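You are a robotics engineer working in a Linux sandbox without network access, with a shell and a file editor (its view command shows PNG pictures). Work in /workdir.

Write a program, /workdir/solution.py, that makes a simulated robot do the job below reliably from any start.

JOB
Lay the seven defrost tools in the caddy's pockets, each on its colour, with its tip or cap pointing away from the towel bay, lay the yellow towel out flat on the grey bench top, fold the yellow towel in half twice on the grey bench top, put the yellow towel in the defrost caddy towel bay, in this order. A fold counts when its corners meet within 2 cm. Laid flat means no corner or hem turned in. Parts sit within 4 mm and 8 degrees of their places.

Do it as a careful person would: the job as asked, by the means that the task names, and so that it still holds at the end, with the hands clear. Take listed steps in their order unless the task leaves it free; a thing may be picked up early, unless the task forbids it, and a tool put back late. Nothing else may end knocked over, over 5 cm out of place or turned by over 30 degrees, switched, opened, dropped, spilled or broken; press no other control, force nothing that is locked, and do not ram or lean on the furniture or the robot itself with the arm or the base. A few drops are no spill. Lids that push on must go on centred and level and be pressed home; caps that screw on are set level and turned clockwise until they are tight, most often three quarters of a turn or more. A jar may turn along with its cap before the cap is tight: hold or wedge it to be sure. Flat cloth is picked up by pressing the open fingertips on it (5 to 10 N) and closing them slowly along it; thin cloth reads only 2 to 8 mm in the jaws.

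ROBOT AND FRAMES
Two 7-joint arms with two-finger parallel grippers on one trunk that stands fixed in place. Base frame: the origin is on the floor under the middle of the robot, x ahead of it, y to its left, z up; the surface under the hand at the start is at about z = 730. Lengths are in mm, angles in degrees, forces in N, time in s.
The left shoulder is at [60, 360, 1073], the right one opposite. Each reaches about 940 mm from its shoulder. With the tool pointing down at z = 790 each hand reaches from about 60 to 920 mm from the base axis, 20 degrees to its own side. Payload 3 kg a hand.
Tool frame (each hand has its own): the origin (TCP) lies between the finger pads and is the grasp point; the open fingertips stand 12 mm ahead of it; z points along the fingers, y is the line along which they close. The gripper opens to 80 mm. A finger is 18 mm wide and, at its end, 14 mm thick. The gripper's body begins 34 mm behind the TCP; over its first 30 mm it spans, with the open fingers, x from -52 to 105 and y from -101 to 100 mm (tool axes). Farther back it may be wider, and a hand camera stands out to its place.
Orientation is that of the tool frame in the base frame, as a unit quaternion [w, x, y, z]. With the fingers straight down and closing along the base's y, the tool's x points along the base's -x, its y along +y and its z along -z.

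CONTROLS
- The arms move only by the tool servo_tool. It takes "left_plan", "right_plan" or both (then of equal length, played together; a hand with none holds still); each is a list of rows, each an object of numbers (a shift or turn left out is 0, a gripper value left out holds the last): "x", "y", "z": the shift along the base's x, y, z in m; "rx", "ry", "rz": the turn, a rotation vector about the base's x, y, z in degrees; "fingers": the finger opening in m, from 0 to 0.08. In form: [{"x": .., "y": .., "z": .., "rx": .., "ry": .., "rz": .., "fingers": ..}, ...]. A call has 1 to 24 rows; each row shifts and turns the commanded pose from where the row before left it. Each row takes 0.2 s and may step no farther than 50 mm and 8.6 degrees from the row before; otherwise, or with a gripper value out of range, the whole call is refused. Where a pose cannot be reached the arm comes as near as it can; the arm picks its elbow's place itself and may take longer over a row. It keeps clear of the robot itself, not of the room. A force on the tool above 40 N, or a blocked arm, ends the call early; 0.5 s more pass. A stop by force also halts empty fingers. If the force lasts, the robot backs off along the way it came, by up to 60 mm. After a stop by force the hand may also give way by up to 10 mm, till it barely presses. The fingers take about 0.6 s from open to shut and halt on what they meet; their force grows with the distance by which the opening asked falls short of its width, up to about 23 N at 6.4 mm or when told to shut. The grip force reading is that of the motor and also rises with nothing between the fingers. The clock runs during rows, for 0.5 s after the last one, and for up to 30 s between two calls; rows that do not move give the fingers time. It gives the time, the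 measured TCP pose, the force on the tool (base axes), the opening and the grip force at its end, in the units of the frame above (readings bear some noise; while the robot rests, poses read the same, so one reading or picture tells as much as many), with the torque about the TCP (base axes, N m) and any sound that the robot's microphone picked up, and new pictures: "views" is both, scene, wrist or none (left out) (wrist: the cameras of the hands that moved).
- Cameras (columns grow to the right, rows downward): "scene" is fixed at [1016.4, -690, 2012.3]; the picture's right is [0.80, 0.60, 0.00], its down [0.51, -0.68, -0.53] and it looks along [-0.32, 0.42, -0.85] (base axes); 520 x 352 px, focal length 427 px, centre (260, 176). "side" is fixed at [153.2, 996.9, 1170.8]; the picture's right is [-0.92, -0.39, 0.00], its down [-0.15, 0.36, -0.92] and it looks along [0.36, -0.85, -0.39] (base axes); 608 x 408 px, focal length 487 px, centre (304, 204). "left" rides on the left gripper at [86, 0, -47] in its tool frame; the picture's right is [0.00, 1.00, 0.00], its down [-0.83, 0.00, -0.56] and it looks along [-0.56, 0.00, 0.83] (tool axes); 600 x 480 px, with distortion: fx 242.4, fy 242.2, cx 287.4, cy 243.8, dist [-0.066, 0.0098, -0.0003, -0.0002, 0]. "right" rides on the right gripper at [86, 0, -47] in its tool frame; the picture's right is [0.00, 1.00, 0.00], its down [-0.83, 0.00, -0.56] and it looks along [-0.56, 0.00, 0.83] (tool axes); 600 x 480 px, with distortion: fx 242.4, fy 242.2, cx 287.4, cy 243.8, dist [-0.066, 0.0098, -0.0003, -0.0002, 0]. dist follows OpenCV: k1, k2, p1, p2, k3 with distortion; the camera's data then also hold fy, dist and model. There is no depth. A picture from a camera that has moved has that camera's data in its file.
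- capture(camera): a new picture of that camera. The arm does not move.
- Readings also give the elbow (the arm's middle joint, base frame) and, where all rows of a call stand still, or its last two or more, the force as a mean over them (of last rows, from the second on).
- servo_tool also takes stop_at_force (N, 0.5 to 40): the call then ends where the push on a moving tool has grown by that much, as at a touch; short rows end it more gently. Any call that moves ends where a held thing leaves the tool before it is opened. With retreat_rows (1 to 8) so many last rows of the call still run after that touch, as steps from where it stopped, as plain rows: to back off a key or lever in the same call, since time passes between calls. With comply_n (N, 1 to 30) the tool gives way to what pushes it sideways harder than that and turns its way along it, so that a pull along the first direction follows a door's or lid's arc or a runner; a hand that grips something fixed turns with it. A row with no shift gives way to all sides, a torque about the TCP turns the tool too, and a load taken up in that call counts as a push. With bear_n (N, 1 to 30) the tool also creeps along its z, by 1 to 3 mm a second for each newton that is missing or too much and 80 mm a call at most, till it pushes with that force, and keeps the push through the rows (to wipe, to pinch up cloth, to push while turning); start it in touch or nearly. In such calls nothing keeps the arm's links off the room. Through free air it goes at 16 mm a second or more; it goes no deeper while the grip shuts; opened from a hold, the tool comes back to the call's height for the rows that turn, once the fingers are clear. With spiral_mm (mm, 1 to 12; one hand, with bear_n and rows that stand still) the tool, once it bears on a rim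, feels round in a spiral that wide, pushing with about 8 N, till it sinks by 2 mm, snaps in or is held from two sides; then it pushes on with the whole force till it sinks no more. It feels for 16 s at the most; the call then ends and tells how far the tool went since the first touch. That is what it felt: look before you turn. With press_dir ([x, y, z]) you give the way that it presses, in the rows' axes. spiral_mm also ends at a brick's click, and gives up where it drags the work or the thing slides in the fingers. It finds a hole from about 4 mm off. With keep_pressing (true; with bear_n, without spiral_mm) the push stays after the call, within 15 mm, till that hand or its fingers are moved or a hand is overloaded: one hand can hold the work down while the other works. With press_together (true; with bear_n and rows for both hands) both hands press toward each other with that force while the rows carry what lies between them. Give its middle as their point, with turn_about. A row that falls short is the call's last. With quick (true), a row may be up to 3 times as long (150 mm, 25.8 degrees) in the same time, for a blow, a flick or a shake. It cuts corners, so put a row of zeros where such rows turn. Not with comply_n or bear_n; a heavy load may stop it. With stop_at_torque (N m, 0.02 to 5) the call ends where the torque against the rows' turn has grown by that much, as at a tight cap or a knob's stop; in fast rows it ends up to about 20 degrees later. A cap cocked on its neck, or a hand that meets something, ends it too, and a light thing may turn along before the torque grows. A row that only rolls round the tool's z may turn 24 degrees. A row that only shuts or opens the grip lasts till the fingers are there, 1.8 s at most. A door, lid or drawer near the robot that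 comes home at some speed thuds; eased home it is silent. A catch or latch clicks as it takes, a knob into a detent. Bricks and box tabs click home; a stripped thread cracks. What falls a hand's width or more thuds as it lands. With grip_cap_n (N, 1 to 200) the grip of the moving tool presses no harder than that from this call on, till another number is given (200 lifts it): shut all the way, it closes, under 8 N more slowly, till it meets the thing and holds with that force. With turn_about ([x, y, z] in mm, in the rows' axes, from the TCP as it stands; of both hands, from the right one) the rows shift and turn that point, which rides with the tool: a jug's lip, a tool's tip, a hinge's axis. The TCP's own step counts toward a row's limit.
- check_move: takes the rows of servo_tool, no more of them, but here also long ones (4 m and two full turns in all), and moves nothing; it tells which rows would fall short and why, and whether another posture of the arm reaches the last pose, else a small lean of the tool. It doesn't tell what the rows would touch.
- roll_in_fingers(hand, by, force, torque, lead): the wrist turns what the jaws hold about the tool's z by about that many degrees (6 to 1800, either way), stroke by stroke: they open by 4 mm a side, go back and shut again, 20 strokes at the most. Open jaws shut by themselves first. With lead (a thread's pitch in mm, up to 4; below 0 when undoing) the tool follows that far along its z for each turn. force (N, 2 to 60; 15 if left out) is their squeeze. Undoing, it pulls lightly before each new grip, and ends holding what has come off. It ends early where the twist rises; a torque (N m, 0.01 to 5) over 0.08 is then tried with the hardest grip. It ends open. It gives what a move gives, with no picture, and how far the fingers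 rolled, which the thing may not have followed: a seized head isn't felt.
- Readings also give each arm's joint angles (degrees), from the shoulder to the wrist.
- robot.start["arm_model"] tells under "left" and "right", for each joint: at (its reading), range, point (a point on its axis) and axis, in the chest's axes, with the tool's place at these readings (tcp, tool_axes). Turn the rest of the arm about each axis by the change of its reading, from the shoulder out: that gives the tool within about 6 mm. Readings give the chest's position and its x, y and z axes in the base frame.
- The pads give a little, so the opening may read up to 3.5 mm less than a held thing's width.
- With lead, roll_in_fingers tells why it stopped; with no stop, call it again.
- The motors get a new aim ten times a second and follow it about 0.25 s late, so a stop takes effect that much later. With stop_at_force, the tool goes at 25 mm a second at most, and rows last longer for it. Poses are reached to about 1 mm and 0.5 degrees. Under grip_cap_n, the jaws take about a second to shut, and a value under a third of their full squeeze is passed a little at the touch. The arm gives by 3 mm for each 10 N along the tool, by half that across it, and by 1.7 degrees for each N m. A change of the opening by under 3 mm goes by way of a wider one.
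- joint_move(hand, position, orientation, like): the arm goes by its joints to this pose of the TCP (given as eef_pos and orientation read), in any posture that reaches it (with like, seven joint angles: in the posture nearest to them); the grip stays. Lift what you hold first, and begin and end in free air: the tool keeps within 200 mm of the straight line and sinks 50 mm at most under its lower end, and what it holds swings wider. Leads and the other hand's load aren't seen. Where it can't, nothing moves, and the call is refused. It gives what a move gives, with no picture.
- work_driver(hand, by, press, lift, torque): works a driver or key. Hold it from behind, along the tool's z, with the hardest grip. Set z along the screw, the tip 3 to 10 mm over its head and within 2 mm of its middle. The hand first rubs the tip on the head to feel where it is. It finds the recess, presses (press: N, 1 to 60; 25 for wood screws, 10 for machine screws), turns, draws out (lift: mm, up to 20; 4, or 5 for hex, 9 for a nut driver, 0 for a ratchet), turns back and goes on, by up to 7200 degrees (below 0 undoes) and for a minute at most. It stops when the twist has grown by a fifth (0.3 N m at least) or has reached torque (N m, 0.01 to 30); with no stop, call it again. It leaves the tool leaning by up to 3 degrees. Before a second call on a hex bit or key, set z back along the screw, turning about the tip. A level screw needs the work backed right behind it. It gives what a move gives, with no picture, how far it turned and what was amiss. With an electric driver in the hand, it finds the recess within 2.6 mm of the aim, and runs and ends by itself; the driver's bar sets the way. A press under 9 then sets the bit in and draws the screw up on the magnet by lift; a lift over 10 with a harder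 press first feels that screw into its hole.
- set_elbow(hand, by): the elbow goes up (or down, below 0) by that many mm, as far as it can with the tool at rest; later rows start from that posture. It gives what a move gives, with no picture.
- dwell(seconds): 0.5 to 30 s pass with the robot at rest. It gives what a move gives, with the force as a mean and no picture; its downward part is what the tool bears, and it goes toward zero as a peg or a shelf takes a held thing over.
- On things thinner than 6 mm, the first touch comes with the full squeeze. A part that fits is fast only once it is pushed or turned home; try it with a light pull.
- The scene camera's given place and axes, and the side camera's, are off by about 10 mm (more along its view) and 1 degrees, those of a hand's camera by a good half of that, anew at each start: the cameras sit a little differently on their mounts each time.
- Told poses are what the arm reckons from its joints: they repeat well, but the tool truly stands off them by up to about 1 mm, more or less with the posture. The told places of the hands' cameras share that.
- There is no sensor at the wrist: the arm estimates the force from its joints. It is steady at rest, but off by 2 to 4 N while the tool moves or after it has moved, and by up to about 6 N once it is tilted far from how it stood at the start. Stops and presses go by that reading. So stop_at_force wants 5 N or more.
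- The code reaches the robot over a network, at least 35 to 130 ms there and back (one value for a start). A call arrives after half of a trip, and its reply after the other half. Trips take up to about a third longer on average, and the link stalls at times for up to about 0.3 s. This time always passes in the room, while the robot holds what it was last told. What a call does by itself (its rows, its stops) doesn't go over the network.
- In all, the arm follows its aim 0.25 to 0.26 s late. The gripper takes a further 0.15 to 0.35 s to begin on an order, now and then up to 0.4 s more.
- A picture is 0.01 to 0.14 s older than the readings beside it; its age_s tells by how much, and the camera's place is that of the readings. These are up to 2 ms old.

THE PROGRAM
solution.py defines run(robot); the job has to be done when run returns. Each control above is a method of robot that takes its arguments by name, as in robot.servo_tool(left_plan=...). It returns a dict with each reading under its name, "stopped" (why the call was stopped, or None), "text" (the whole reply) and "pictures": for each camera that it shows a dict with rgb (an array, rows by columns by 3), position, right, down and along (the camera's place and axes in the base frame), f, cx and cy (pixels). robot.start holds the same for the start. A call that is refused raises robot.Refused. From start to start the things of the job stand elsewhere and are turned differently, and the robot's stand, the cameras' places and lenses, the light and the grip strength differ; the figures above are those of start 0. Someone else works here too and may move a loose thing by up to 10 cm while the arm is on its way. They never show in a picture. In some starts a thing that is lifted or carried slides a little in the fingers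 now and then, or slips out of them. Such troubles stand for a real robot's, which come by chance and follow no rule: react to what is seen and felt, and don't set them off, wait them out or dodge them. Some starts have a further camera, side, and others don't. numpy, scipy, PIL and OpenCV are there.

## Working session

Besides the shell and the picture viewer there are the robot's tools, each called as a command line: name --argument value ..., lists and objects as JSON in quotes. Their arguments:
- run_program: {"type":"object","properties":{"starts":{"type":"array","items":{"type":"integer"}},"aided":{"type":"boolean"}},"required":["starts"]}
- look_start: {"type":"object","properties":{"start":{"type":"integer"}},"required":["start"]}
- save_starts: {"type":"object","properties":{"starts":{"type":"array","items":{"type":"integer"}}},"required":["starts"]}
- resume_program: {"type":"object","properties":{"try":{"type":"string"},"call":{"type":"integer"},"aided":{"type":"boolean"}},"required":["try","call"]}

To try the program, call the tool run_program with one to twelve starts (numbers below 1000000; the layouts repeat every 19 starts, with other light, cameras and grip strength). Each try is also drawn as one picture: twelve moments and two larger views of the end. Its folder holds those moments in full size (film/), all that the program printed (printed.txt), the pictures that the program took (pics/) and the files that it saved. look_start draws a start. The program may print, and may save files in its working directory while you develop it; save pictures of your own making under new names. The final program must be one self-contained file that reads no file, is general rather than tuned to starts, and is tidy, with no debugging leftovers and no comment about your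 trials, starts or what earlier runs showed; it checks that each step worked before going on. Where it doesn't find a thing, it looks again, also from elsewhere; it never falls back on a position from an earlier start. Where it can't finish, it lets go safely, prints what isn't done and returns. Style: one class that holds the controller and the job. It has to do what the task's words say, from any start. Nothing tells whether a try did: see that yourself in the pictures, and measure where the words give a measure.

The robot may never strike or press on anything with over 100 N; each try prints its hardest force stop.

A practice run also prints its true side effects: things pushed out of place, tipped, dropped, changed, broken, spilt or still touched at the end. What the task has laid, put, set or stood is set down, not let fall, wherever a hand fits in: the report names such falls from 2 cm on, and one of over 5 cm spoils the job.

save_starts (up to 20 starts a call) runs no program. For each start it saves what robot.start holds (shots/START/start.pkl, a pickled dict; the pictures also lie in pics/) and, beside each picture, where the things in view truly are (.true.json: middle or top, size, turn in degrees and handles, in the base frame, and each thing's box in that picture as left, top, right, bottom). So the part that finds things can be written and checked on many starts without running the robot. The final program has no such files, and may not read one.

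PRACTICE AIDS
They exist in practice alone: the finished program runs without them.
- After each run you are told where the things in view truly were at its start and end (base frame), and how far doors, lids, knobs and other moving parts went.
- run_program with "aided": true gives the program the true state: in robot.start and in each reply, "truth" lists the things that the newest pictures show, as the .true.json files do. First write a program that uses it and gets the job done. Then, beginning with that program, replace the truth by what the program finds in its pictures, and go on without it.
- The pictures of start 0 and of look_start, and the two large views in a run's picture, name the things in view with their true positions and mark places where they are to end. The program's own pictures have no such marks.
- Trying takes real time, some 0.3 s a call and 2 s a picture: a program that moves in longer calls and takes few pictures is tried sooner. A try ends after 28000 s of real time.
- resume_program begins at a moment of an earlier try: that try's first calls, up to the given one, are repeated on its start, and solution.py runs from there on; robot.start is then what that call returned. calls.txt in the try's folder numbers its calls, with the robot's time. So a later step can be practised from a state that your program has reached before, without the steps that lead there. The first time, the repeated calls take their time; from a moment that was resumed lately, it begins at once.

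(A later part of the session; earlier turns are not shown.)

```bash
cd /workdir; for r in runs/042*; do echo "== $r"; grep -E "FLAT|SEEN|TR |LANDED|TROUBLE|Error|pinch.*right', \(?array\(\[[ 0-9.]*, -4[0-9][0-9]" $r/log.txt | awk '/FLAT/{f=1} f' | grep -v "left.*right" | sed 's/array//g; s/np\.//g; s/  */ /g; s/^\[[0-9]* c[0-9]* t[0-9]* r\([0-9]*\)\]/\1/; s/float64//' | cut -c1-150; done
```

```text
== runs/042_start76
1020 FLAT 11.0 4.5 (([402. , 297.4]), (13.056808639716397))
1139 SEEN [410.5 153.8] fault 12 [[-4, 8, 16], [-10, 7, 6]]
1168 pinch [] [('right', ([ 539. , -433. , 755.9]), -3, 7.3, 18.6)]
1271 SEEN [205.6 151.4] fault 11 ('gap 15', [631, -79, 733], [[-2, 6, 12], [-9, 12, 17], [-3, -1, 26]])
1360 TR C bay 14.5
1445 LANDED [193.6 166.9] fault 23 yaw -4 [ 5.6 18. ] True ('gap 53', [518, 221, 737], [[8, 52, 7], [29, 43, 16], [36, 27, 21]])
1740 pinch ['right'] [('right', ([ 440.8, -430.6, 753.8]), 51, 0.0, 21.7)]
1761 pinch [] [('right', ([ 442.1, -427.2, 756.6]), 51, 4.6, 28.0)]
1903 pinch [] [('right', ([ 607.8, -426.2, 755.8]), 56, 4.0, 27.7)]
1976 pinch [] [('right', ([ 526.5, -477.4, 756.1]), 280, 3.7, 27.8)]
2247 pinch [] [('right', ([ 616.9, -492.1, 755.8]), 63, 4.1, 28.5)]
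2347 pinch [] [('right', ([ 481.5, -420.4, 758.7]), 198, 4.7, 27.6)]
2454 pinch [] [('right', ([ 529.8, -423.8, 757.9]), 297, 4.7, 5.4)]
== runs/042_start77
1593 FLAT 8.0 4.5 (([401.1, 299.4]), (12.192514275468694))
1686 SEEN [415.4 149. ] fault 10 [[-4, 7, 18], [1, 10, 15]]
1708 pinch [] [('right', ([ 567.9, -432. , 756.4]), 1, 7.3, 28.1)]
1743 SEEN [205.9 149.2] fault 15 ('gap 11', [629, -77, 733], [[0, 6, 9], [-5, 10, 12], [-7, 0, 25]])
1781 TR C bay 13.5
1841 LANDED [175.1 158.6] fault 14 yaw -9 [3.8 9.4] True ('gap 31', [554, 228, 737], [[-12, 29, 2], [-7, 30, 7], [-14, 9, 20]])
1882 TR D bench 13.0
1932 LANDED [205.4 149.9] fault 15 yaw 5 [ 3.7 -6.2] True ('gap 57', [623, -61, 733], [[4, -57, 6], [2, -40, 10], [-1, -51, 24]])
2246 FLAT 11.0 7.0 (([400.5, 298.5]), (8.743619056666258))
2326 SEEN [412.5 150. ] fault 8 [[-1, 8, 10], [2, 12, 2]]
2343 pinch [] [('right', ([ 562.2, -434.5, 754.4]), 1, 9.2, 38.0)]
2393 SEEN [205.1 151.4] fault 8 ('gap 14', [625, -75, 735], [[-1, 7, 5], [-4, 13, 15], [-5, 2, 21]])
2461 TR D bay 12.7
2540 LANDED [202.5 156. ] fault 20 yaw 0 [-1. -5.4] True ('gap 42', [514, 224, 736], [[28, 26, 1], [12, 40, 8], [21, 25, 12]])
2578 TR A bench 12.4
2626 LANDED [202.5 156. ] fault 21 yaw -5 [ 8.4 -1.7] True ('gap 36', [621, -110, 733], [[25, 22, 0], [6, 36, 9], [24, 15, 13]])
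== runs/042_start78
870 FLAT 11.0 7.0 (([398.8, 299.4]), (8.438149195941156))
984 SEEN [411.5 149.3] fault 9 [[-1, 3, 15], [3, 6, 7]]
1004 pinch [] [('right', ([ 561.2, -429. , 756.1]), 0, 8.8, 31.2)]
1052 SEEN [202. 149.] fault 8 ('gap 10', [628, -75, 733], [[2, 2, 10], [2, 8, 19], [0, -2, 24]])
1110 TR D bay 12.8
1184 LANDED [200.2 156.6] fault 13 yaw 3 [ -2.8 -12.5] True ('gap 28', [511, 268, 738], [[10, -12, 7], [14, -3, 14], [21, -19, 21]])
1262 TR A bench 12.2
1374 LANDED [202.9 153.1] fault 10 yaw 2 [ 4.2 -14.6] True ('gap 24', [629, -76, 738], [[-8, -18, 3], [-1, -10, 11], [1, -24, 18]])
1431 TR B bay 13.0
1499 LANDED [201.2 166.1] fault 19 yaw 3 [-2.6 1.4] True ('gap 34', [537, 286, 743], [[-13, -23, 2], [-16, -17, 7], [-18, -29, 15]])
1603 TR C bench 14.2
1654 LANDED [202.9 159.2] fault 21 yaw 7 [ 0.7 14. ] True ('gap 62', [625, -40, 739], [[-10, -61, 0], [-1, -40, 6], [0, -55, 15]])
2107 FLAT 8.0 4.5 (([399., 300.]), (10.843738998788613))
2198 SEEN [410.1 157.6] fault 15 [[-7, 7, 17], [21, 18, 5]]
2223 pinch [] [('right', ([ 585.2, -414.4, 757.7]), 4, 10.3, 28.7)]
2256 SEEN [209.7 153.5] fault 13 ('gap 34', [634, -95, 733], [[-2, 31, 4], [-3, 7, 6], [-19, 28, 15]])
2291 TR A bay 12.1
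2342 LANDED [210. 151.5] fault 19 yaw 0 [-2.6 13.9] True ('gap 53', [523, 231, 737], [[7, 53, 0], [1, 18, 1], [11, 36, 6]])
== runs/042_start79
1664 FLAT 8.0 7.0 (([399., 300.]), (7.126538902457415))
1750 SEEN [406.5 150. ] fault 7 [[3, 1, 12], [1, 8, 6]]
1776 pinch [] [('right', ([ 645.6, -435.3, 755.2]), 0, 8.6, 24.5)]
1815 SEEN [207. 153.] fault 9 ('gap 29', [709, -81, 733], [[5, 1, 5], [2, 29, 10], [4, 18, 16]])
TROUBLE the left hand did not get to its place
2316 pinch [] [('right', ([ 619. , -421.2, 759.8]), 300, 7.9, 15.9)]
== runs/042_start80
1120 FLAT 11.0 4.5 (([400., 297.]), (8.558880976320001))
1256 SEEN [416.2 148.1] fault 11 [[0, 7, 15], [2, 10, 8]]
1296 pinch [] [('right', ([ 643.9, -433.6, 754.1]), 0, 12.8, 24.0)]
1348 SEEN [199.4 151.6] fault 9 ('gap 7', [712, -76, 733], [[2, 7, 5], [1, 7, 11], [0, 2, 22]])
1390 TR D bay 0.0
TROUBLE the towel slipped from the fingers
2518 FLAT 8.0 7.0 (([397.9, 301.1]), (12.347206853083579))
2596 SEEN [405.4 151.9] fault 12 [[4, 2, 14], [6, 12, 5]]
2617 pinch [] [('right', ([ 633.9, -439.6, 754.3]), -1, 9.6, 25.6)]
2648 SEEN [200.5 148.6] fault 13 ('gap 10', [712, -82, 733], [[4, 4, 8], [-1, 1, 15], [-5, -1, 20]])
TROUBLE the left hand did not get to its place
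== runs/042_start81
798 FLAT 8.0 4.5 (([399.5, 297.6]), (9.927790372748168))
904 SEEN [414. 150.2] fault 11 [[-4, 10, 10], [6, 12, 11]]
927 pinch [] [('right', ([ 567.1, -420.2, 755.3]), 1, 7.8, 19.5)]
966 SEEN [209.3 156.2] fault 11 ('gap 30', [633, -103, 733], [[-4, 9, 5], [-10, 28, 7], [-13, 21, 14]])
1015 TR A bay 9.2
1093 LANDED [213.3 162. ] fault 13 yaw 1 [-7. 2.8] True ('gap 30', [522, 260, 737], [[8, 5, 5], [-12, 28, 5], [11, 15, 10]])
1146 TR B bench 10.9
1268 LANDED [212.3 159.4] fault 17 yaw -5 [9.6 4.4] True ('gap 38', [647, -108, 733], [[-5, -3, 6], [-23, 30, 5], [-1, 12, 8]])
1344 TR C bay 13.6
1415 LANDED [206.1 160.5] fault 24 yaw 1 [-0.6 2. ] True ('gap 34', [538, 267, 737], [[1, -9, 6], [-23, 15, 10], [2, -5, 10]])
1518 TR D bench 13.3
1579 LANDED [207.6 164.6] fault 29 yaw 2 [ 5.8 -7.9] True ('gap 54', [606, -86, 733], [[28, -46, 3], [12, -10, 4], [32, -28, 6]])
1705 pinch [] [('right', ([ 508.9, -450.2, 758.5]), 299, 4.4, 32.9)]
2008 FLAT 11.0 7.0 (([399.2, 298.7]), (9.61446031809718))
2070 SEEN [416.1 150.2] fault 12 [[-5, 13, 11], [7, 17, 13]]
2090 pinch [] [('right', ([ 557.9, -427. , 755.9]), 0, 6.8, 24.3)]
2134 SEEN [205.5 153. ] fault 10 ('gap 13', [630, -74, 733], [[-5, 12, 5], [-1, 12, 10], [-6, 11, 18]])
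2192 TR B bay 11.6
2246 LANDED [203.9 154.6] fault 13 yaw -6 [ 2.8 -0.6] True ('gap 17', [550, 264, 737], [[-4, 0, 6], [-8, 5, 10], [-2, -11, 17]])
2285 TR C bench 13.3
2330 LANDED [200.1 168.7] fault 26 yaw 1 [ 7.9 10. ] True ('gap 48', [615, -79, 734], [[32, -36, -1], [14, 8, 18], [25, -9, 29]])
2580 pinch [] [('right', ([ 490. , -426.1, 758.4]), 32, 3.7, 33.1)]
== runs/042_start82
706 FLAT 11.0 7.0 (([398.9, 299.4]), (7.665489397323881))
803 SEEN [406.8 155.2] fault 13 [[1, 3, 12], [0, 0, 0]]
835 pinch [] [('right', ([ 577.7, -420.9, 755.2]), 2, 9.4, 18.6)]
894 SEEN [210.3 152.5] fault 12 ('gap 28', [628, -105, 733], [[4, 3, 8], [6, 27, 13], [-14, 21, 17]])
941 TR A bay 10.1
995 LANDED [215.4 157.2] fault 15 yaw 4 [-6.9 1.4] True ('gap 31', [476, 268, 737], [[-3, -8, 7], [-8, 23, 6], [-15, 9, 13]])
1039 TR B bench 11.2
1104 LANDED [217.2 150.9] fault 13 yaw -3 [5.9 5.8] True ('gap 29', [641, -110, 735], [[-15, 9, 3], [-6, 28, 8], [-8, 15, 15]])
1153 TR C bay 14.8
1272 LANDED [198.8 158.7] fault 28 yaw 1 [-6.6 8.3] True ('gap 59', [469, 220, 737], [[-7, 27, 0], [9, 58, 0], [11, 44, 6]])
1704 pinch [] [('right', ([ 396.2, -400.6, 758.8]), 206, 4.3, 22.1)]
1792 pinch [] [('right', ([ 482. , -427.2, 756.5]), 89, 6.5, 8.7)]
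2093 FLAT 8.0 4.5 (([401.6, 298.7]), (7.192127662337427))
2169 SEEN [407.3 149.5] fault 7 [[1, 1, 13], [-3, 4, 13]]
2187 pinch [] [('right', ([ 556.2, -432.1, 755.3]), -1, 9.7, 22.3)]
2221 SEEN [208.3 154.5] fault 9 ('gap 16', [627, -73, 733], [[2, 0, 6], [6, 11, 10], [10, -5, 19]])
2263 TR B bay 15.8
2318 LANDED [209.4 158.6] fault 11 yaw -3 [ 3.9 -9. ] True ('gap 16', [487, 256, 737], [[3, 4, 6], [1, 13, 10], [10, 0, 19]])
2363 TR C bench 15.5
2424 LANDED [204.9 155.6] fault 15 yaw -4 [5.1 5. ] True ('gap 22', [639, -81, 733], [[0, 11, 6], [-8, 18, 10], [5, 0, 18]])
2464 TR D bay 15.8
2519 LANDED [212. 158.7] fault 13 yaw -4 [ -1.8 -17.7] True ('gap 21', [479, 240, 737], [[4, 15, 3], [0, 21, 7], [14, 6, 16]])
2540 TR A bench 0.0
TROUBLE the towel slipped from the fingers
== runs/042_start83
600 FLAT 8.0 7.0 (([401.6, 299.5]), (13.092900293049606))
705 SEEN [414.2 148.8] fault 12 [[-4, 3, 14], [0, 10, 16]]
735 pinch [] [('right', ([ 554.6, -480.2, 756.4]), -1, 9.2, 24.2)]
779 SEEN [204.2 150.5] fault 10 ('gap 12', [627, -126, 733], [[-1, 4, 7], [2, 6, 13], [-3, -5, 26]])
855 TR A bay 10.8
937 LANDED [208.7 158.9] fault 12 yaw 5 [-8.7 -9.3] True ('gap 24', [469, 203, 737], [[-7, 5, 8], [-3, 16, 21], [-9, -7, 45]])
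981 TR B bench 12.7
1045 LANDED [210.9 154.4] fault 18 yaw 1 [4.4 5.2] True ('gap 48', [636, -147, 733], [[-12, 31, 4], [-18, 44, 1], [-23, 28, 24]])
1913 FLAT 11.0 4.5 (([399., 303.]), (8.568709946757021))
1989 SEEN [410.1 152.1] fault 11 [[-4, 6, 11], [1, 17, 11]]
2005 pinch [] [('right', ([ 561.4, -482.6, 756.6]), 2, 6.8, 25.6)]
2044 SEEN [204.8 155. ] fault 12 ('gap 11', [620, -128, 733], [[-3, 7, 8], [-4, 8, 14], [-7, 8, 23]])
2085 TR B bay 10.0
2140 LANDED [203.5 163.2] fault 22 yaw 2 [-14.2 -3.7] True ('gap 38', [463, 194, 737], [[-22, -3, 5], [-7, 32, 0], [-5, 24, 11]])
2184 TR C bench 13.0
2229 LANDED [210.3 164.8] fault 32 yaw 3 [ 0.5 15.6] True ('gap 41', [612, -141, 735], [[-22, 11, 8], [1, 41, -2], [8, 31, 6]])
2257 TR D bay 9.5
2306 LANDED [203. 162.] fault 17 yaw 4 [-10.6 -2.8] True ('gap 52', [479, 182, 740], [[-18, 25, -3], [-22, 47, -3], [-3, 35, 10]])
== runs/042_start84
1228 FLAT 11.0 4.5 (([402.6, 296.5]), (9.628342038494495))
1358 SEEN [413.7 149.8] fault 10 [[-7, 7, 17], [0, 19, 15]]
1400 pinch [] [('right', ([ 564.3, -430.3, 756. ]), 1, 6.8, 21.5)]
1451 SEEN [204.1 152.5] fault 10 ('gap 13', [630, -75, 733], [[-3, 7, 5], [-3, 9, 11], [-7, 11, 24]])
1499 TR B bay 13.9
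1614 LANDED [198.6 155.1] fault 16 yaw -2 [1.2 9.1] True ('gap 43', [535, 237, 737], [[-23, 36, 15], [8, 27, 16], [-1, 21, 30]])
1657 TR C bench 13.9
1704 LANDED [190.3 151.5] fault 15 yaw -1 [ 2.6 14.8] True ('gap 26', [626, -73, 733], [[-13, -4, 15], [13, -6, 7], [-2, -13, 27]])
1744 TR D bay 15.1
1799 LANDED [212.4 151.5] fault 21 yaw -2 [-2.1 -0.2] True ('gap 63', [522, 284, 737], [[-22, -59, 6], [17, -55, 0], [13, -62, 14]])
2414 FLAT 8.0 7.0 (([399.6, 298. ]), (9.745978792791705))
2511 SEEN [419.5 149.3] fault 11 [[-7, 6, 18], [3, 12, 11]]
2531 pinch [] [('right', ([ 559.9, -424.6, 757.2]), 0, 6.7, 28.8)]
2569 SEEN [208. 153.] fault 12 ('gap 13', [633, -66, 733], [[-3, 7, 8], [-8, 10, 12], [-7, 2, 20]])
2606 TR C bay 12.8
2659 LANDED [211.9 156.2] fault 18 yaw -4 [0.3 0.3] True ('gap 18', [543, 259, 737], [[-5, 12, 6], [-7, 16, 11], [1, 0, 21]])
== runs/042_start85
1084 FLAT 8.0 4.5 (([399.2, 298.7]), (10.871044994129985))
1201 SEEN [405.7 155. ] fault 16 [[-5, 9, 10], [-4, 12, 17]]
1306 SEEN [202.9 153.2] fault 9 ('gap 40', [662, -17, 733], [[-5, 7, 9], [-40, -5, 11], [-8, -7, 46]])
1390 TR B bay 15.4
1465 LANDED [208.3 157.7] fault 19 yaw -4 [ 3.5 -6.3] True ('gap 32', [589, 303, 737], [[-3, 7, 5], [-19, 10, 11], [9, -6, 25]])
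1575 TR C bench 14.3
1630 LANDED [208.4 177.7] fault 34 yaw -4 [-3.8 12.9] True ('gap 42', [639, -14, 733], [[11, -13, 4], [10, 14, 0], [39, -16, 12]])
1674 TR D bay 15.4
1729 LANDED [201.6 175.5] fault 28 yaw 7 [ 2.2 -7.6] True ('gap 39', [556, 299, 737], [[12, 15, 0], [8, 23, 0], [38, 7, 6]])
1765 TR A bench 15.1
1813 LANDED [206.6 173.2] fault 27 yaw 2 [-7.1 -4.2] True ('gap 41', [641, -28, 733], [[-14, 7, 5], [-8, 21, 1], [26, -1, 7]])
2351 FLAT 11.0 7.0 (([399., 297.]), (7.159381119399377))
2440 SEEN [407.1 147.7] fault 9 [[0, 5, 14], [-1, 8, 17]]
2528 SEEN [204.3 148.7] fault 10 ('gap 15', [662, -22, 733], [[0, 4, 7], [1, 13, 12], [3, -2, 25]])
2563 TR C bay 16.8
2621 LANDED [190.4 157.4] fault 21 yaw -4 [ 1.9 -3.6] True ('gap 24', [577, 291, 737], [[14, 8, 3], [10, 22, 7], [19, 6, 23]])
== runs/042_start86
772 FLAT 11.0 7.0 (([400.9, 297.5]), (10.626952869772278))
871 SEEN [411. 152.8] fault 17 [[-1, 9, 18], [3, 7, 7]]
954 SEEN [205.8 151.8] fault 10 ('gap 12', [669, -20, 733], [[3, 8, 9], [5, 11, 15], [2, 3, 24]])
1006 TR B bay 16.0
1086 LANDED [205.9 153.1] fault 16 yaw -6 [ 1.3 -4.7] True ('gap 18', [590, 299, 737], [[-6, 8, 5], [8, 16, 10], [8, 3, 18]])
1145 TR C bench 14.6
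1229 LANDED [202. 170.1] fault 21 yaw -2 [ 4.7 12.1] True ('gap 33', [662, 2, 733], [[0, -14, 6], [20, -9, 8], [22, -25, 16]])
1295 TR D bay 13.8
1383 LANDED [202.1 154.6] fault 17 yaw 2 [ 1.1 -15.3] True ('gap 29', [588, 319, 737], [[-18, -19, 6], [-2, -17, 11], [-5, -29, 19]])
1425 TR A bench 12.4
1526 LANDED [193.5 163.5] fault 15 yaw 0 [ 1.6 -10.9] True ('gap 28', [682, -21, 734], [[-21, -7, 7], [-23, 0, 13], [-25, -12, 18]])
2052 FLAT 8.0 4.5 (([400.5, 298.5]), (7.191774131479689))
2126 SEEN [410.6 151.4] fault 9 [[-4, 5, 7], [-2, 7, 14]]
2184 SEEN [204. 152.8] fault 8 ('gap 10', [663, -18, 734], [[-4, 3, 4], [-7, 7, 11], [-6, -3, 19]])
2224 TR C bay 15.2
2281 LANDED [200.2 160.3] fault 25 yaw -8 [ 4.7 13.1] True ('gap 72', [555, 260, 737], [[28, 63, 0], [32, 64, 4], [47, 47, 7]])
== runs/042_start87
1785 FLAT 8.0 7.0 (([399.8, 300.6]), (9.553596363896492))
1865 SEEN [414.7 150. ] fault 11 [[-6, 5, 16], [7, 18, 8]]
1884 pinch [] [('right', ([ 644.4, -430. , 753.3]), 0, 6.7, 24.0)]
1917 SEEN [204.5 153. ] fault 8 ('gap 10', [712, -74, 733], [[-3, 5, 7], [4, 9, 13], [-3, 7, 23]])
1954 TR C bay 10.6
2006 LANDED [201.8 164.5] fault 38 yaw -8 [ 5.7 27. ] True ('gap 37', [634, 223, 737], [[-6, 37, 20], [20, 29, 19], [19, 13, 28]])
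2049 TR D bench 14.3
2105 LANDED [191.4 177.1] fault 23 yaw -3 [ 20.8 -13.2] True ('gap 36', [722, -126, 733], [[-12, 30, 13], [4, 31, 20], [18, 11, 27]])
TROUBLE the left hand did not get to its place
2529 FLAT 11.0 4.5 (([399.7, 299.4]), (6.527602152399391))
2584 SEEN [420.3 153.1] fault 14 [[-8, 12, 15], [7, 17, 13]]
2601 pinch [] [('right', ([ 645.7, -423.8, 754.7]), 0, 7.0, 22.1)]
2632 SEEN [209.3 158.4] fault 13 ('gap 15', [716, -72, 733], [[-5, 11, 5], [3, 15, 9], [-3, 13, 20]])
2670 TR D bay 7.3
2703 LANDED [200.1 163.7] fault 28 yaw 9 [-15.2 21.6] True ('gap 68', [613, 222, 737], [[-13, 27, 0], [-10, 67, 0], [9, 46, 5]])
```

```bash
cd /workdir; for r in runs/042*; do echo "== $r"; grep -E "shift right|SEEN \[[12]" $r/log.txt | grep -B1 "SEEN" | grep -v '^--' | sed 's/array//g; s/np\.//g; s/  */ /g; s/^\[\([0-9]*\) c[0-9]* t[0-9]* r\([0-9]*\)\]/v\1/; s/float64//; s/ fault.*(.gap/ gap/' | paste - - | cut -c1-215; done; grep -h -A1 FAIL runs/042*/log.txt | sed 's/  */ /g' | cut -c1-200
```

```text
== runs/042_start76
v23 shift right [623.9 -54. ] [ 11.1 -15.7] [[630, -84, 733], [576, -282, 845], [605, -253, 881], [626, -78, 749]]	v24 SEEN [205.6 151.4] gap 15', [631, -79, 733], [[-2, 6, 12], [-9, 12, 17], [-3, -1, 26]])
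== runs/042_start77
v27 shift right [623.3 -47.7] [ 9.2 -20. ] [[629, -83, 733], [581, -280, 850], [610, -262, 882], [624, -77, 751]]	v28 SEEN [205.9 149.2] gap 11', [629, -77, 733], [[0, 6, 9], [-5, 10, 12], [-7, 0, 25]])
v43 shift right [621.6 -48. ] [ 8.4 -21.2] [[600, -273, 867], [626, -83, 735], [623, -76, 745], [606, -266, 872]]	v44 SEEN [205.1 151.4] gap 14', [625, -75, 735], [[-1, 7, 5], [-4, 13, 15], [-5, 2, 21]])
== runs/042_start78
v21 shift right [627.9 -51. ] [ 9.7 -19.2] [[616, -257, 874], [626, -80, 751], [628, -81, 736], [605, -268, 863]]	v22 SEEN [202. 149.] gap 10', [628, -75, 733], [[2, 2, 10], [2, 8, 19], [0, -2, 24]])
v42 shift right [622.8 -44.8] [ 10.2 -12.6] [[624, -256, 863], [623, -67, 749], [630, -73, 733], [612, -242, 831]]	v43 SEEN [209.7 153.5] gap 34', [634, -95, 733], [[-2, 31, 4], [-3, 7, 6], [-19, 28, 15]])
== runs/042_start79
v28 shift right [709.1 -55.4] [ 10.3 -17.5] [[670, -276, 832], [709, -84, 738], [711, -84, 750], [671, -283, 859]]	v29 SEEN [207. 153.] gap 29', [709, -81, 733], [[5, 1, 5], [2, 29, 10], [4, 18, 16]])
== runs/042_start80
v24 shift right [711.1 -49.1] [ 8.5 -14.1] [[704, -241, 881], [712, -71, 749], [712, -78, 733], [686, -277, 856]]	v25 SEEN [199.4 151.6] gap 7', [712, -76, 733], [[2, 7, 5], [1, 7, 11], [0, 2, 22]])
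v43 shift right [705.3 -58.3] None [[709, -86, 733], [666, -294, 838], [706, -252, 875], [713, -83, 745]]	v44 SEEN [200.5 148.6] gap 10', [712, -82, 733], [[4, 4, 8], [-1, 1, 15], [-5, -1, 20]])
== runs/042_start81
v21 shift right [624.9 -41.1] [ 7.5 -20.6] [[598, -266, 850], [633, -76, 733], [628, -66, 742], [609, -260, 861]]	v22 SEEN [209.3 156.2] gap 30', [633, -103, 733], [[-4, 9, 5], [-10, 28, 7], [-13, 21, 14]])
v42 shift right [624.7 -39.6] [ 7. -19.9] [[606, -262, 861], [631, -78, 733], [626, -65, 744], [623, -214, 881]]	v43 SEEN [205.5 153. ] gap 13', [630, -74, 733], [[-5, 12, 5], [-1, 12, 10], [-6, 11, 18]])
== runs/042_start82
v21 shift right [627. -53.5] [ 7.5 -13.6] [[630, -259, 856], [626, -75, 748], [626, -78, 736], [613, -251, 832]]	v22 SEEN [210.3 152.5] gap 28', [628, -105, 733], [[4, 3, 8], [6, 27, 13], [-14, 21, 17]])
v43 shift right [630. -53.5] [ 8.4 -21.7] [[612, -277, 855], [628, -83, 736], [628, -82, 748], [615, -269, 864]]	v44 SEEN [208.3 154.5] gap 16', [627, -73, 733], [[2, 0, 6], [6, 11, 10], [10, -5, 19]])
== runs/042_start83
v20 shift right [624. -95.9] [ 5.4 -20.7] [[619, -304, 873], [621, -123, 747], [625, -126, 733], [594, -323, 849]]	v21 SEEN [204.2 150.5] gap 12', [627, -126, 733], [[-1, 4, 7], [2, 6, 13], [-3, -5, 26]])
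v40 shift right [614.8 -96.2] [ 5.9 -17.8] [[620, -130, 736], [582, -328, 849], [617, -289, 881], [616, -123, 746]]	v41 SEEN [204.8 155. ] gap 11', [620, -128, 733], [[-3, 7, 8], [-4, 8, 14], [-7, 8, 23]])
== runs/042_start84
v24 shift right [622. -43.6] [ 9.5 -15.2] [[630, -78, 733], [585, -276, 850], [621, -225, 882], [623, -71, 750]]	v25 SEEN [204.1 152.5] gap 13', [630, -75, 733], [[-3, 7, 5], [-3, 9, 11], [-7, 11, 24]])
v45 shift right [625.4 -39.2] [ 8.2 -18.3] [[631, -74, 733], [584, -271, 853], [620, -232, 881], [624, -68, 751]]	v46 SEEN [208. 153.] gap 13', [633, -66, 733], [[-3, 7, 8], [-8, 10, 12], [-7, 2, 20]])
== runs/042_start85
v23 shift right [653.3 9.4] [ 8.8 -16.2] [[635, -221, 860], [662, -19, 733], [656, -11, 743], [602, -144, 849]]	v24 SEEN [202.9 153.2] gap 40', [662, -17, 733], [[-5, 7, 9], [-40, -5, 11], [-8, -7, 46]])
v44 shift right [661.5 -1.5] [ 8.5 -17.7] [[644, -219, 849], [662, -31, 734], [662, -27, 747], [649, -212, 869]]	v45 SEEN [204.3 148.7] gap 15', [662, -22, 733], [[0, 4, 7], [1, 13, 12], [3, -2, 25]])
== runs/042_start86
v21 shift right [665.3 6. ] [ 13.6 -12.6] [[642, -211, 878], [667, -16, 751], [669, -24, 733], [622, -222, 852]]	v22 SEEN [205.8 151.8] gap 12', [669, -20, 733], [[3, 8, 9], [5, 11, 15], [2, 3, 24]])
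v42 shift right [658.9 3.7] [ 6.6 -15.5] [[645, -212, 875], [663, -21, 735], [659, -17, 742], [647, -203, 880]]	v43 SEEN [204. 152.8] gap 10', [663, -18, 734], [[-4, 3, 4], [-7, 7, 11], [-6, -3, 19]])
== runs/042_start87
v30 shift right [707.9 -46.3] [ 5.8 -15.7] [[712, -77, 733], [682, -271, 848], [712, -221, 880], [705, -71, 749]]	v31 SEEN [204.5 153. ] gap 10', [712, -74, 733], [[-3, 5, 7], [4, 9, 13], [-3, 7, 23]])
v47 shift right [711. -34.6] [ 7.5 -19.5] [[716, -75, 734], [687, -259, 851], [712, -216, 878], [708, -63, 749]]	v48 SEEN [209.3 158.4] gap 15', [716, -72, 733], [[-5, 11, 5], [3, 15, 9], [-3, 13, 20]])
 FAIL right want [ 500.8 -830. 1230. ] at [ 460.5 -508. 1018.8] [-44.0, -18.4, 23.4, 145.1, 9.0, 52.3, -51.0] [61.8, -316.9, 1397.1]
 []
--
 FAIL left want [ 657.6 -235.9 777. ] at [ 655.6 -234.1 790.1] [45.9, 83.7, -0.6, 26.0, -4.9, 58.5, 48.7] [285.0, 127.9, 1026.1]
 ['left hand out of reach, approached as far as the arm can: row 2 (row 2: the arm is stretched; short by 13.0 mm and 0.0 degrees)']
--
 FAIL right want [ 881.6 -227.9 756. ] at [ 881. -227.5 755.8] [-2.5, 74.1, 19.9, 55.2, -28.7, 34.6, -65.7] [385.9, -346.0, 1084.9]
 []
--
 FAIL left want [ 649.7 -253.9 801. ] at [ 648.6 -252.6 827.2] [45.4, 79.7, 6.2, 28.4, -13.6, 59.0, 50.9] [282.0, 122.0, 1048.9]
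 ['left hand out of reach, approached as far as the arm can: row 1 (row 1: the arm is stretched; short by 26.0 mm and 3.0 degrees)']
--
 FAIL left want [ 675.9 -252.3 801. ] at [ 674.9 -251.4 842.1] [43.0, 81.4, 11.2, 25.6, -20.4, 54.9, 50.6] [287.1, 127.1, 1039.9]
 ['left hand out of reach, approached as far as the arm can: row 1 (row 1: the arm is stretched; short by 20.0 mm and 4.0 degrees)']
```

```bash
cd /workdir; ls dev; wc -l dev/*.py; ls runs | tail -5
```

```text
__pycache__
bench.py
build.py
cal1.pkl
cloth.py
core.py
cs.py
e1.py
e2.py
e3.py
e4.py
e5.py
e6.py
e7.py
e8.py
e9.py
ed.py
fold.py
fold_old.py
harness.py
init.py
job.py
lg.sh
lib.py
m1.png
m2.png
main.py
mont.py
see.py
seetools.py
seetools_028.py
shapes.py
show.py
showm.py
sol.sh
summ.py
t1.py
t10.py
t11.py
t12.py
t13.py
t14.py
t15.py
t16.py
t17.py
t18.py
t19.py
t2.py
t20.py
t21.py
t22.py
t23.py
t24.py
t25.py
t3.py
t4.py
t5.py
t6.py
t7.py
t8.py
t9.py
toolconst.py
tools.py
tools_028.py
tools_old.py
vs.py
    36 dev/bench.py
     8 dev/build.py
   388 dev/cloth.py
   334 dev/core.py
    12 dev/cs.py
    17 dev/e1.py
     8 dev/e2.py
    97 dev/e3.py
    25 dev/e4.py
    42 dev/e5.py
    31 dev/e6.py
    18 dev/e7.py
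    59 dev/e8.py
    40 dev/e9.py
     4 dev/ed.py
   155 dev/fold.py
    81 dev/fold_old.py
    64 dev/harness.py
     3 dev/init.py
  1644 dev/job.py
    96 dev/lib.py
    22 dev/main.py
    12 dev/mont.py
   110 dev/see.py
   222 dev/seetools.py
   210 dev/seetools_028.py
    49 dev/shapes.py
    13 dev/show.py
    14 dev/showm.py
     9 dev/summ.py
    15 dev/t1.py
    24 dev/t10.py
    26 dev/t11.py
    14 dev/t12.py
    20 dev/t13.py
     9 dev/t14.py
    14 dev/t15.py
    13 dev/t16.py
    27 dev/t17.py
    12 dev/t18.py
    18 dev/t19.py
    18 dev/t2.py
    45 dev/t20.py
     6 dev/t21.py
    16 dev/t22.py
    11 dev/t23.py
    20 dev/t24.py
     4 dev/t25.py
    33 dev/t3.py
    10 dev/t4.py
     7 dev/t5.py
    13 dev/t6.py
    18 dev/t7.py
    14 dev/t8.py
     7 dev/t9.py
    15 dev/toolconst.py
   343 dev/tools.py
   332 dev/tools_028.py
   253 dev/tools_old.py
    18 dev/vs.py
  5198 total
042_start83
042_start84
042_start85
042_start86
042_start87
```

```bash
cd /workdir; cat dev/fold.py; cat dev/main.py
```

```text
    # ---------------------------------------------------- folding the towel

    def towel_corners(self, towel):
        """The corners of a rectangular towel: near left, near right, far left, far right."""
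        box, _, _ = self.rectangle_of(towel)
        found = [corner["at"] for corner in towel["corners"]]
        places = []
        for ideal in box:
            nearest = min(found, key=lambda place: np.linalg.norm(place - ideal), default=ideal)
            places.append(nearest if np.linalg.norm(nearest - ideal) < 25.0 else ideal)
        places.sort(key=lambda place: place[0])
        return np.array(sorted(places[:2], key=lambda place: -place[1]) + sorted(places[2:], key=lambda place: -place[1]))

    def check_fold(self, towel, folds, slack=0.0):
        """Corners that do not meet make the outline of a folded towel too large or leave a step in it."""
        _, sides, fault = self.rectangle_of(towel)
        least, most = FOLDED_SIZE[folds]
        if np.any(sides < np.array(least) - slack) or np.any(sides > np.array(most) + slack) or fault > 22.0 + slack:
            raise Trouble(f"the corners do not meet after fold {folds}")

    def corner_shift(self, hand, expected, layers):
        """How far a corner of the part that lies on the bench has been dragged, as this hand's camera sees it."""
        towel = self.see_towel(self.photograph(hand), BENCH + CLOTH * layers)
        shifts = [corner["at"] - expected for corner in (towel["corners"] if towel else [])
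                  if abs(corner["angle"] - 90.0) < 25.0]
        shift = min(shifts, key=np.linalg.norm, default=None)
        return shift if shift is not None and np.linalg.norm(shift) < 45.0 else None

    def lay_over(self, targets, layers, drag):
        """Carries the held hem in a slack arch and lays it down. Each target is (xy, yaw, the corner that it meets)."""
        low = BENCH + TIP + 2 * layers * CLOTH + 5.0
        starts = {hand: self.position(hand)[:2] for hand in targets}
        yaws = {hand: heading(-self.rotation(hand)[:, 0]) for hand in targets}

        def arch(hand, end, marks):
            way, spin = end - starts[hand], wrap(targets[hand][1] - yaws[hand])
            return [(at(starts[hand] + ahead * way, low + up * np.linalg.norm(way)), down(yaws[hand] + spin * ahead))
                    for ahead, up in marks]

        ends = {hand: xy + drag * unit(starts[hand] - xy) for hand, (xy, _, _) in targets.items()}
        self.carry({hand: arch(hand, ends[hand], FOLD_ARCH[:4]) for hand in targets}, step=22.0, settle=1)
        for hand, (xy, _, corner) in targets.items():
            shift = self.corner_shift(hand, corner, layers)
            ends[hand] = ends[hand] if shift is None else xy + shift
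        self.carry({hand: arch(hand, ends[hand], FOLD_ARCH[4:]) for hand in targets}, step=18.0, settle=1)
        self.let_go(list(targets), 70.0)

    def fold_lengthwise(self, towel):
        """First fold: both hands lay the near hem on the far one."""
        corners = self.towel_corners(towel)
        grips, targets = {}, {}
        for index, hand in enumerate(HANDS):
            near, far = corners[index], corners[2 + index]
            way, along, far_along = unit(far - near), unit(corners[1 - index] - near), unit(corners[3 - index] - far)
            grips[hand] = (near + HEM_GRIP[0] * way + HEM_GRIP[1] * along, heading(along), way)
            targets[hand] = (far - 30.0 * way + (HEM_GRIP[1] - 2.0) * far_along, heading(far_along), far)
        self.hop("right", at(grips["right"][0], BENCH + 150.0), down(grips["right"][1]), tolerance=60.0)
        self.take(grips, 44.0)
        self.lay_over(targets, 1, 14.0)
        self.park("left")
        towel = self.find_towel((corners.mean(0) + corners[2:].mean(0)) / 2, 300.0, 2)
        self.check_fold(towel, 1)
        return towel

    def take_layers(self, hand, towel, folds, grip_on, width, newtons, roll=0.0):
        """Pinches all layers of the folded towel where grip_on says, harder if it must; returns the towel's corners."""
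        layers = 2 ** folds
        for more in (0.0, 3.0, 6.0):
            corners = self.towel_corners(towel)
            missed = self.pinch({hand: grip_on(corners)}, width, layers, newtons + more, roll)
            if not missed and self.opening(hand) > 2.0 + 2.25 * layers:
                return corners
            self.travel({hand: [(self.position(hand) - 10.0 * UP, None)]}, step=5.0)
            self.let_go([hand], 70.0)
            self.park("left")
            towel = self.find_towel(towel["centre"], 300.0, layers)
            self.check_fold(towel, folds)
        raise Trouble("not all layers could be pinched")

    def fold_across(self, towel):
        """Second fold: the right hand lays the end that is farther from the caddy on the other."""
        def grip_on(corners):
            hem = unit(corners[3] - corners[1])
            inward = toward(heading(hem) + 90.0)
            return corners[3] - 65.0 * hem + 22.0 * inward, heading(hem), inward

        corners = self.take_layers("right", towel, 1, grip_on, 56.0, 11.0, 7.0)
        hem = unit(corners[2] - corners[0])
        target = corners[2] - 65.0 * hem + 40.0 * toward(heading(hem) - 90.0)
        self.lay_over({"right": (target, heading(hem), corners[2])}, 2, 20.0)
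        towel = self.find_towel((corners.mean(0) + corners[[0, 2]].mean(0)) / 2, 260.0, 4)
        self.check_fold(towel, 2)
        return towel

    # --------------------------------------------------- packing the towel

    def put_in_bay(self, towel):
        """Lifts the folded towel by a ridge near its closed side and lays it in the bay, open hems first."""
        def grip_on(corners):
            out = toward(heading(corners[[0, 2]].mean(0) - corners[[1, 3]].mean(0)) - 90.0)
            return corners.mean(0) - 30.0 * out, heading(out) - 90.0, out

        self.park("right")
        grip, yaw, out = grip_on(self.take_layers("left", towel, 2, grip_on, 60.0, 22.0))
        rotation = down(self.caddy[2] - 90.0)

        def over_bay(ahead, height):
            return at(self.in_caddy((BAY_CENTRE[0] + ahead, BAY_CENTRE[1])), BAY_FLOOR + height), rotation

        self.carry({"left": [(at(grip + 32.0 * out, BENCH + 93.0), down(yaw)), (at(grip + 63.0 * out, BENCH + 195.0), down(yaw)),
                             over_bay(70.0, 191.0)]}, settle=2)
        self.carry({"left": [over_bay(70.0, 117.0), over_bay(15.0, 68.0), over_bay(-30.0, 38.0), over_bay(-30.0, 30.0)]},
                   step=15.0)
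        self.let_go(["left"], 70.0)
        towel = self.see_in_bay()
        if towel is None or np.any(np.abs(self.from_caddy(towel["outline"]) - BAY_CENTRE) > np.array(BAY_SIZE) / 2 + 3.0):
            raise Trouble("the towel does not lie within the bay")
        self.check_fold(towel, 2, 4.0)

    def see_in_bay(self):
        return self.see_towel(self.look("left", self.in_caddy(BAY_CENTRE), 300.0, self.caddy[2]), BAY_FLOOR + 3 * CLOTH)

    def clear_bay(self):
        """Takes the towel back to the free bench if it lies on the caddy."""
        near, side = self.cloth_area()
        cells = np.mgrid[-45.0:46.0:15.0, -90.0:91.0:15.0].reshape(2, -1).T + BAY_CENTRE
        for _ in range(3):
            towel = self.see_in_bay()
            depths = [self.depth_in(towel, cell) if towel else 0.0 for cell in self.in_caddy(cells)]
            if max(depths) < 5.0:
                break
            xy = self.in_caddy(cells[np.argmax(depths)])
            if self.pinch({"left": (xy, self.caddy[2], toward(90.0))}, 60.0, 7, 22.0):
                self.let_go(["left"])
                continue
            self.carry({"left": [(at((max(near + 130.0, 470.0), y), BENCH + z), down(0.0))
                                 for y, z in ((xy[1], 300.0), (side - 30.0, 300.0), (side - 140.0, 45.0))]})
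            self.let_go(["left"])
        self.park("left")

    def pack_towel(self):
        """Lays the towel flat, folds it twice and puts it in the bay; it begins again where a step turns out badly."""
        for _ in range(6):
            try:
                near, side = self.cloth_area()
                towel = self.lay_flat((near + 250.0, side - 300.0))
                self.put_in_bay(self.fold_across(self.fold_lengthwise(towel)))
                return True
            except Trouble as trouble:
                print(f"With the towel: {trouble}.")
                with suppress(Trouble):
                    self.put_cloth_down()
                    self.park("right")
                    self.clear_bay()
        return False
    # ------------------------------------------------------------- the job

    def do_job(self):
        """Does the steps in their order and prints what is not done."""
        towel_packed = False
        try:
            self.calibrate()
            self.pack_tools()
            towel_packed = self.pack_towel()
            self.check_pockets()
        except (Trouble, self.robot.Refused) as trouble:
            print(f"Giving up: {trouble}.")
        for hand in HANDS:
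            with suppress(Trouble, self.robot.Refused):
                self.park(hand)
        undone = [f"the {name} is not in its pocket" for name in SHAPES if not self.is_home(name)]
        undone += [] if towel_packed else ["the towel is not folded in the bay"]
        print("Not done: " + "; ".join(undone) + "." if undone else "The tools and the towel are packed.")


def run(robot):
    DefrostJob(robot).do_job()
```

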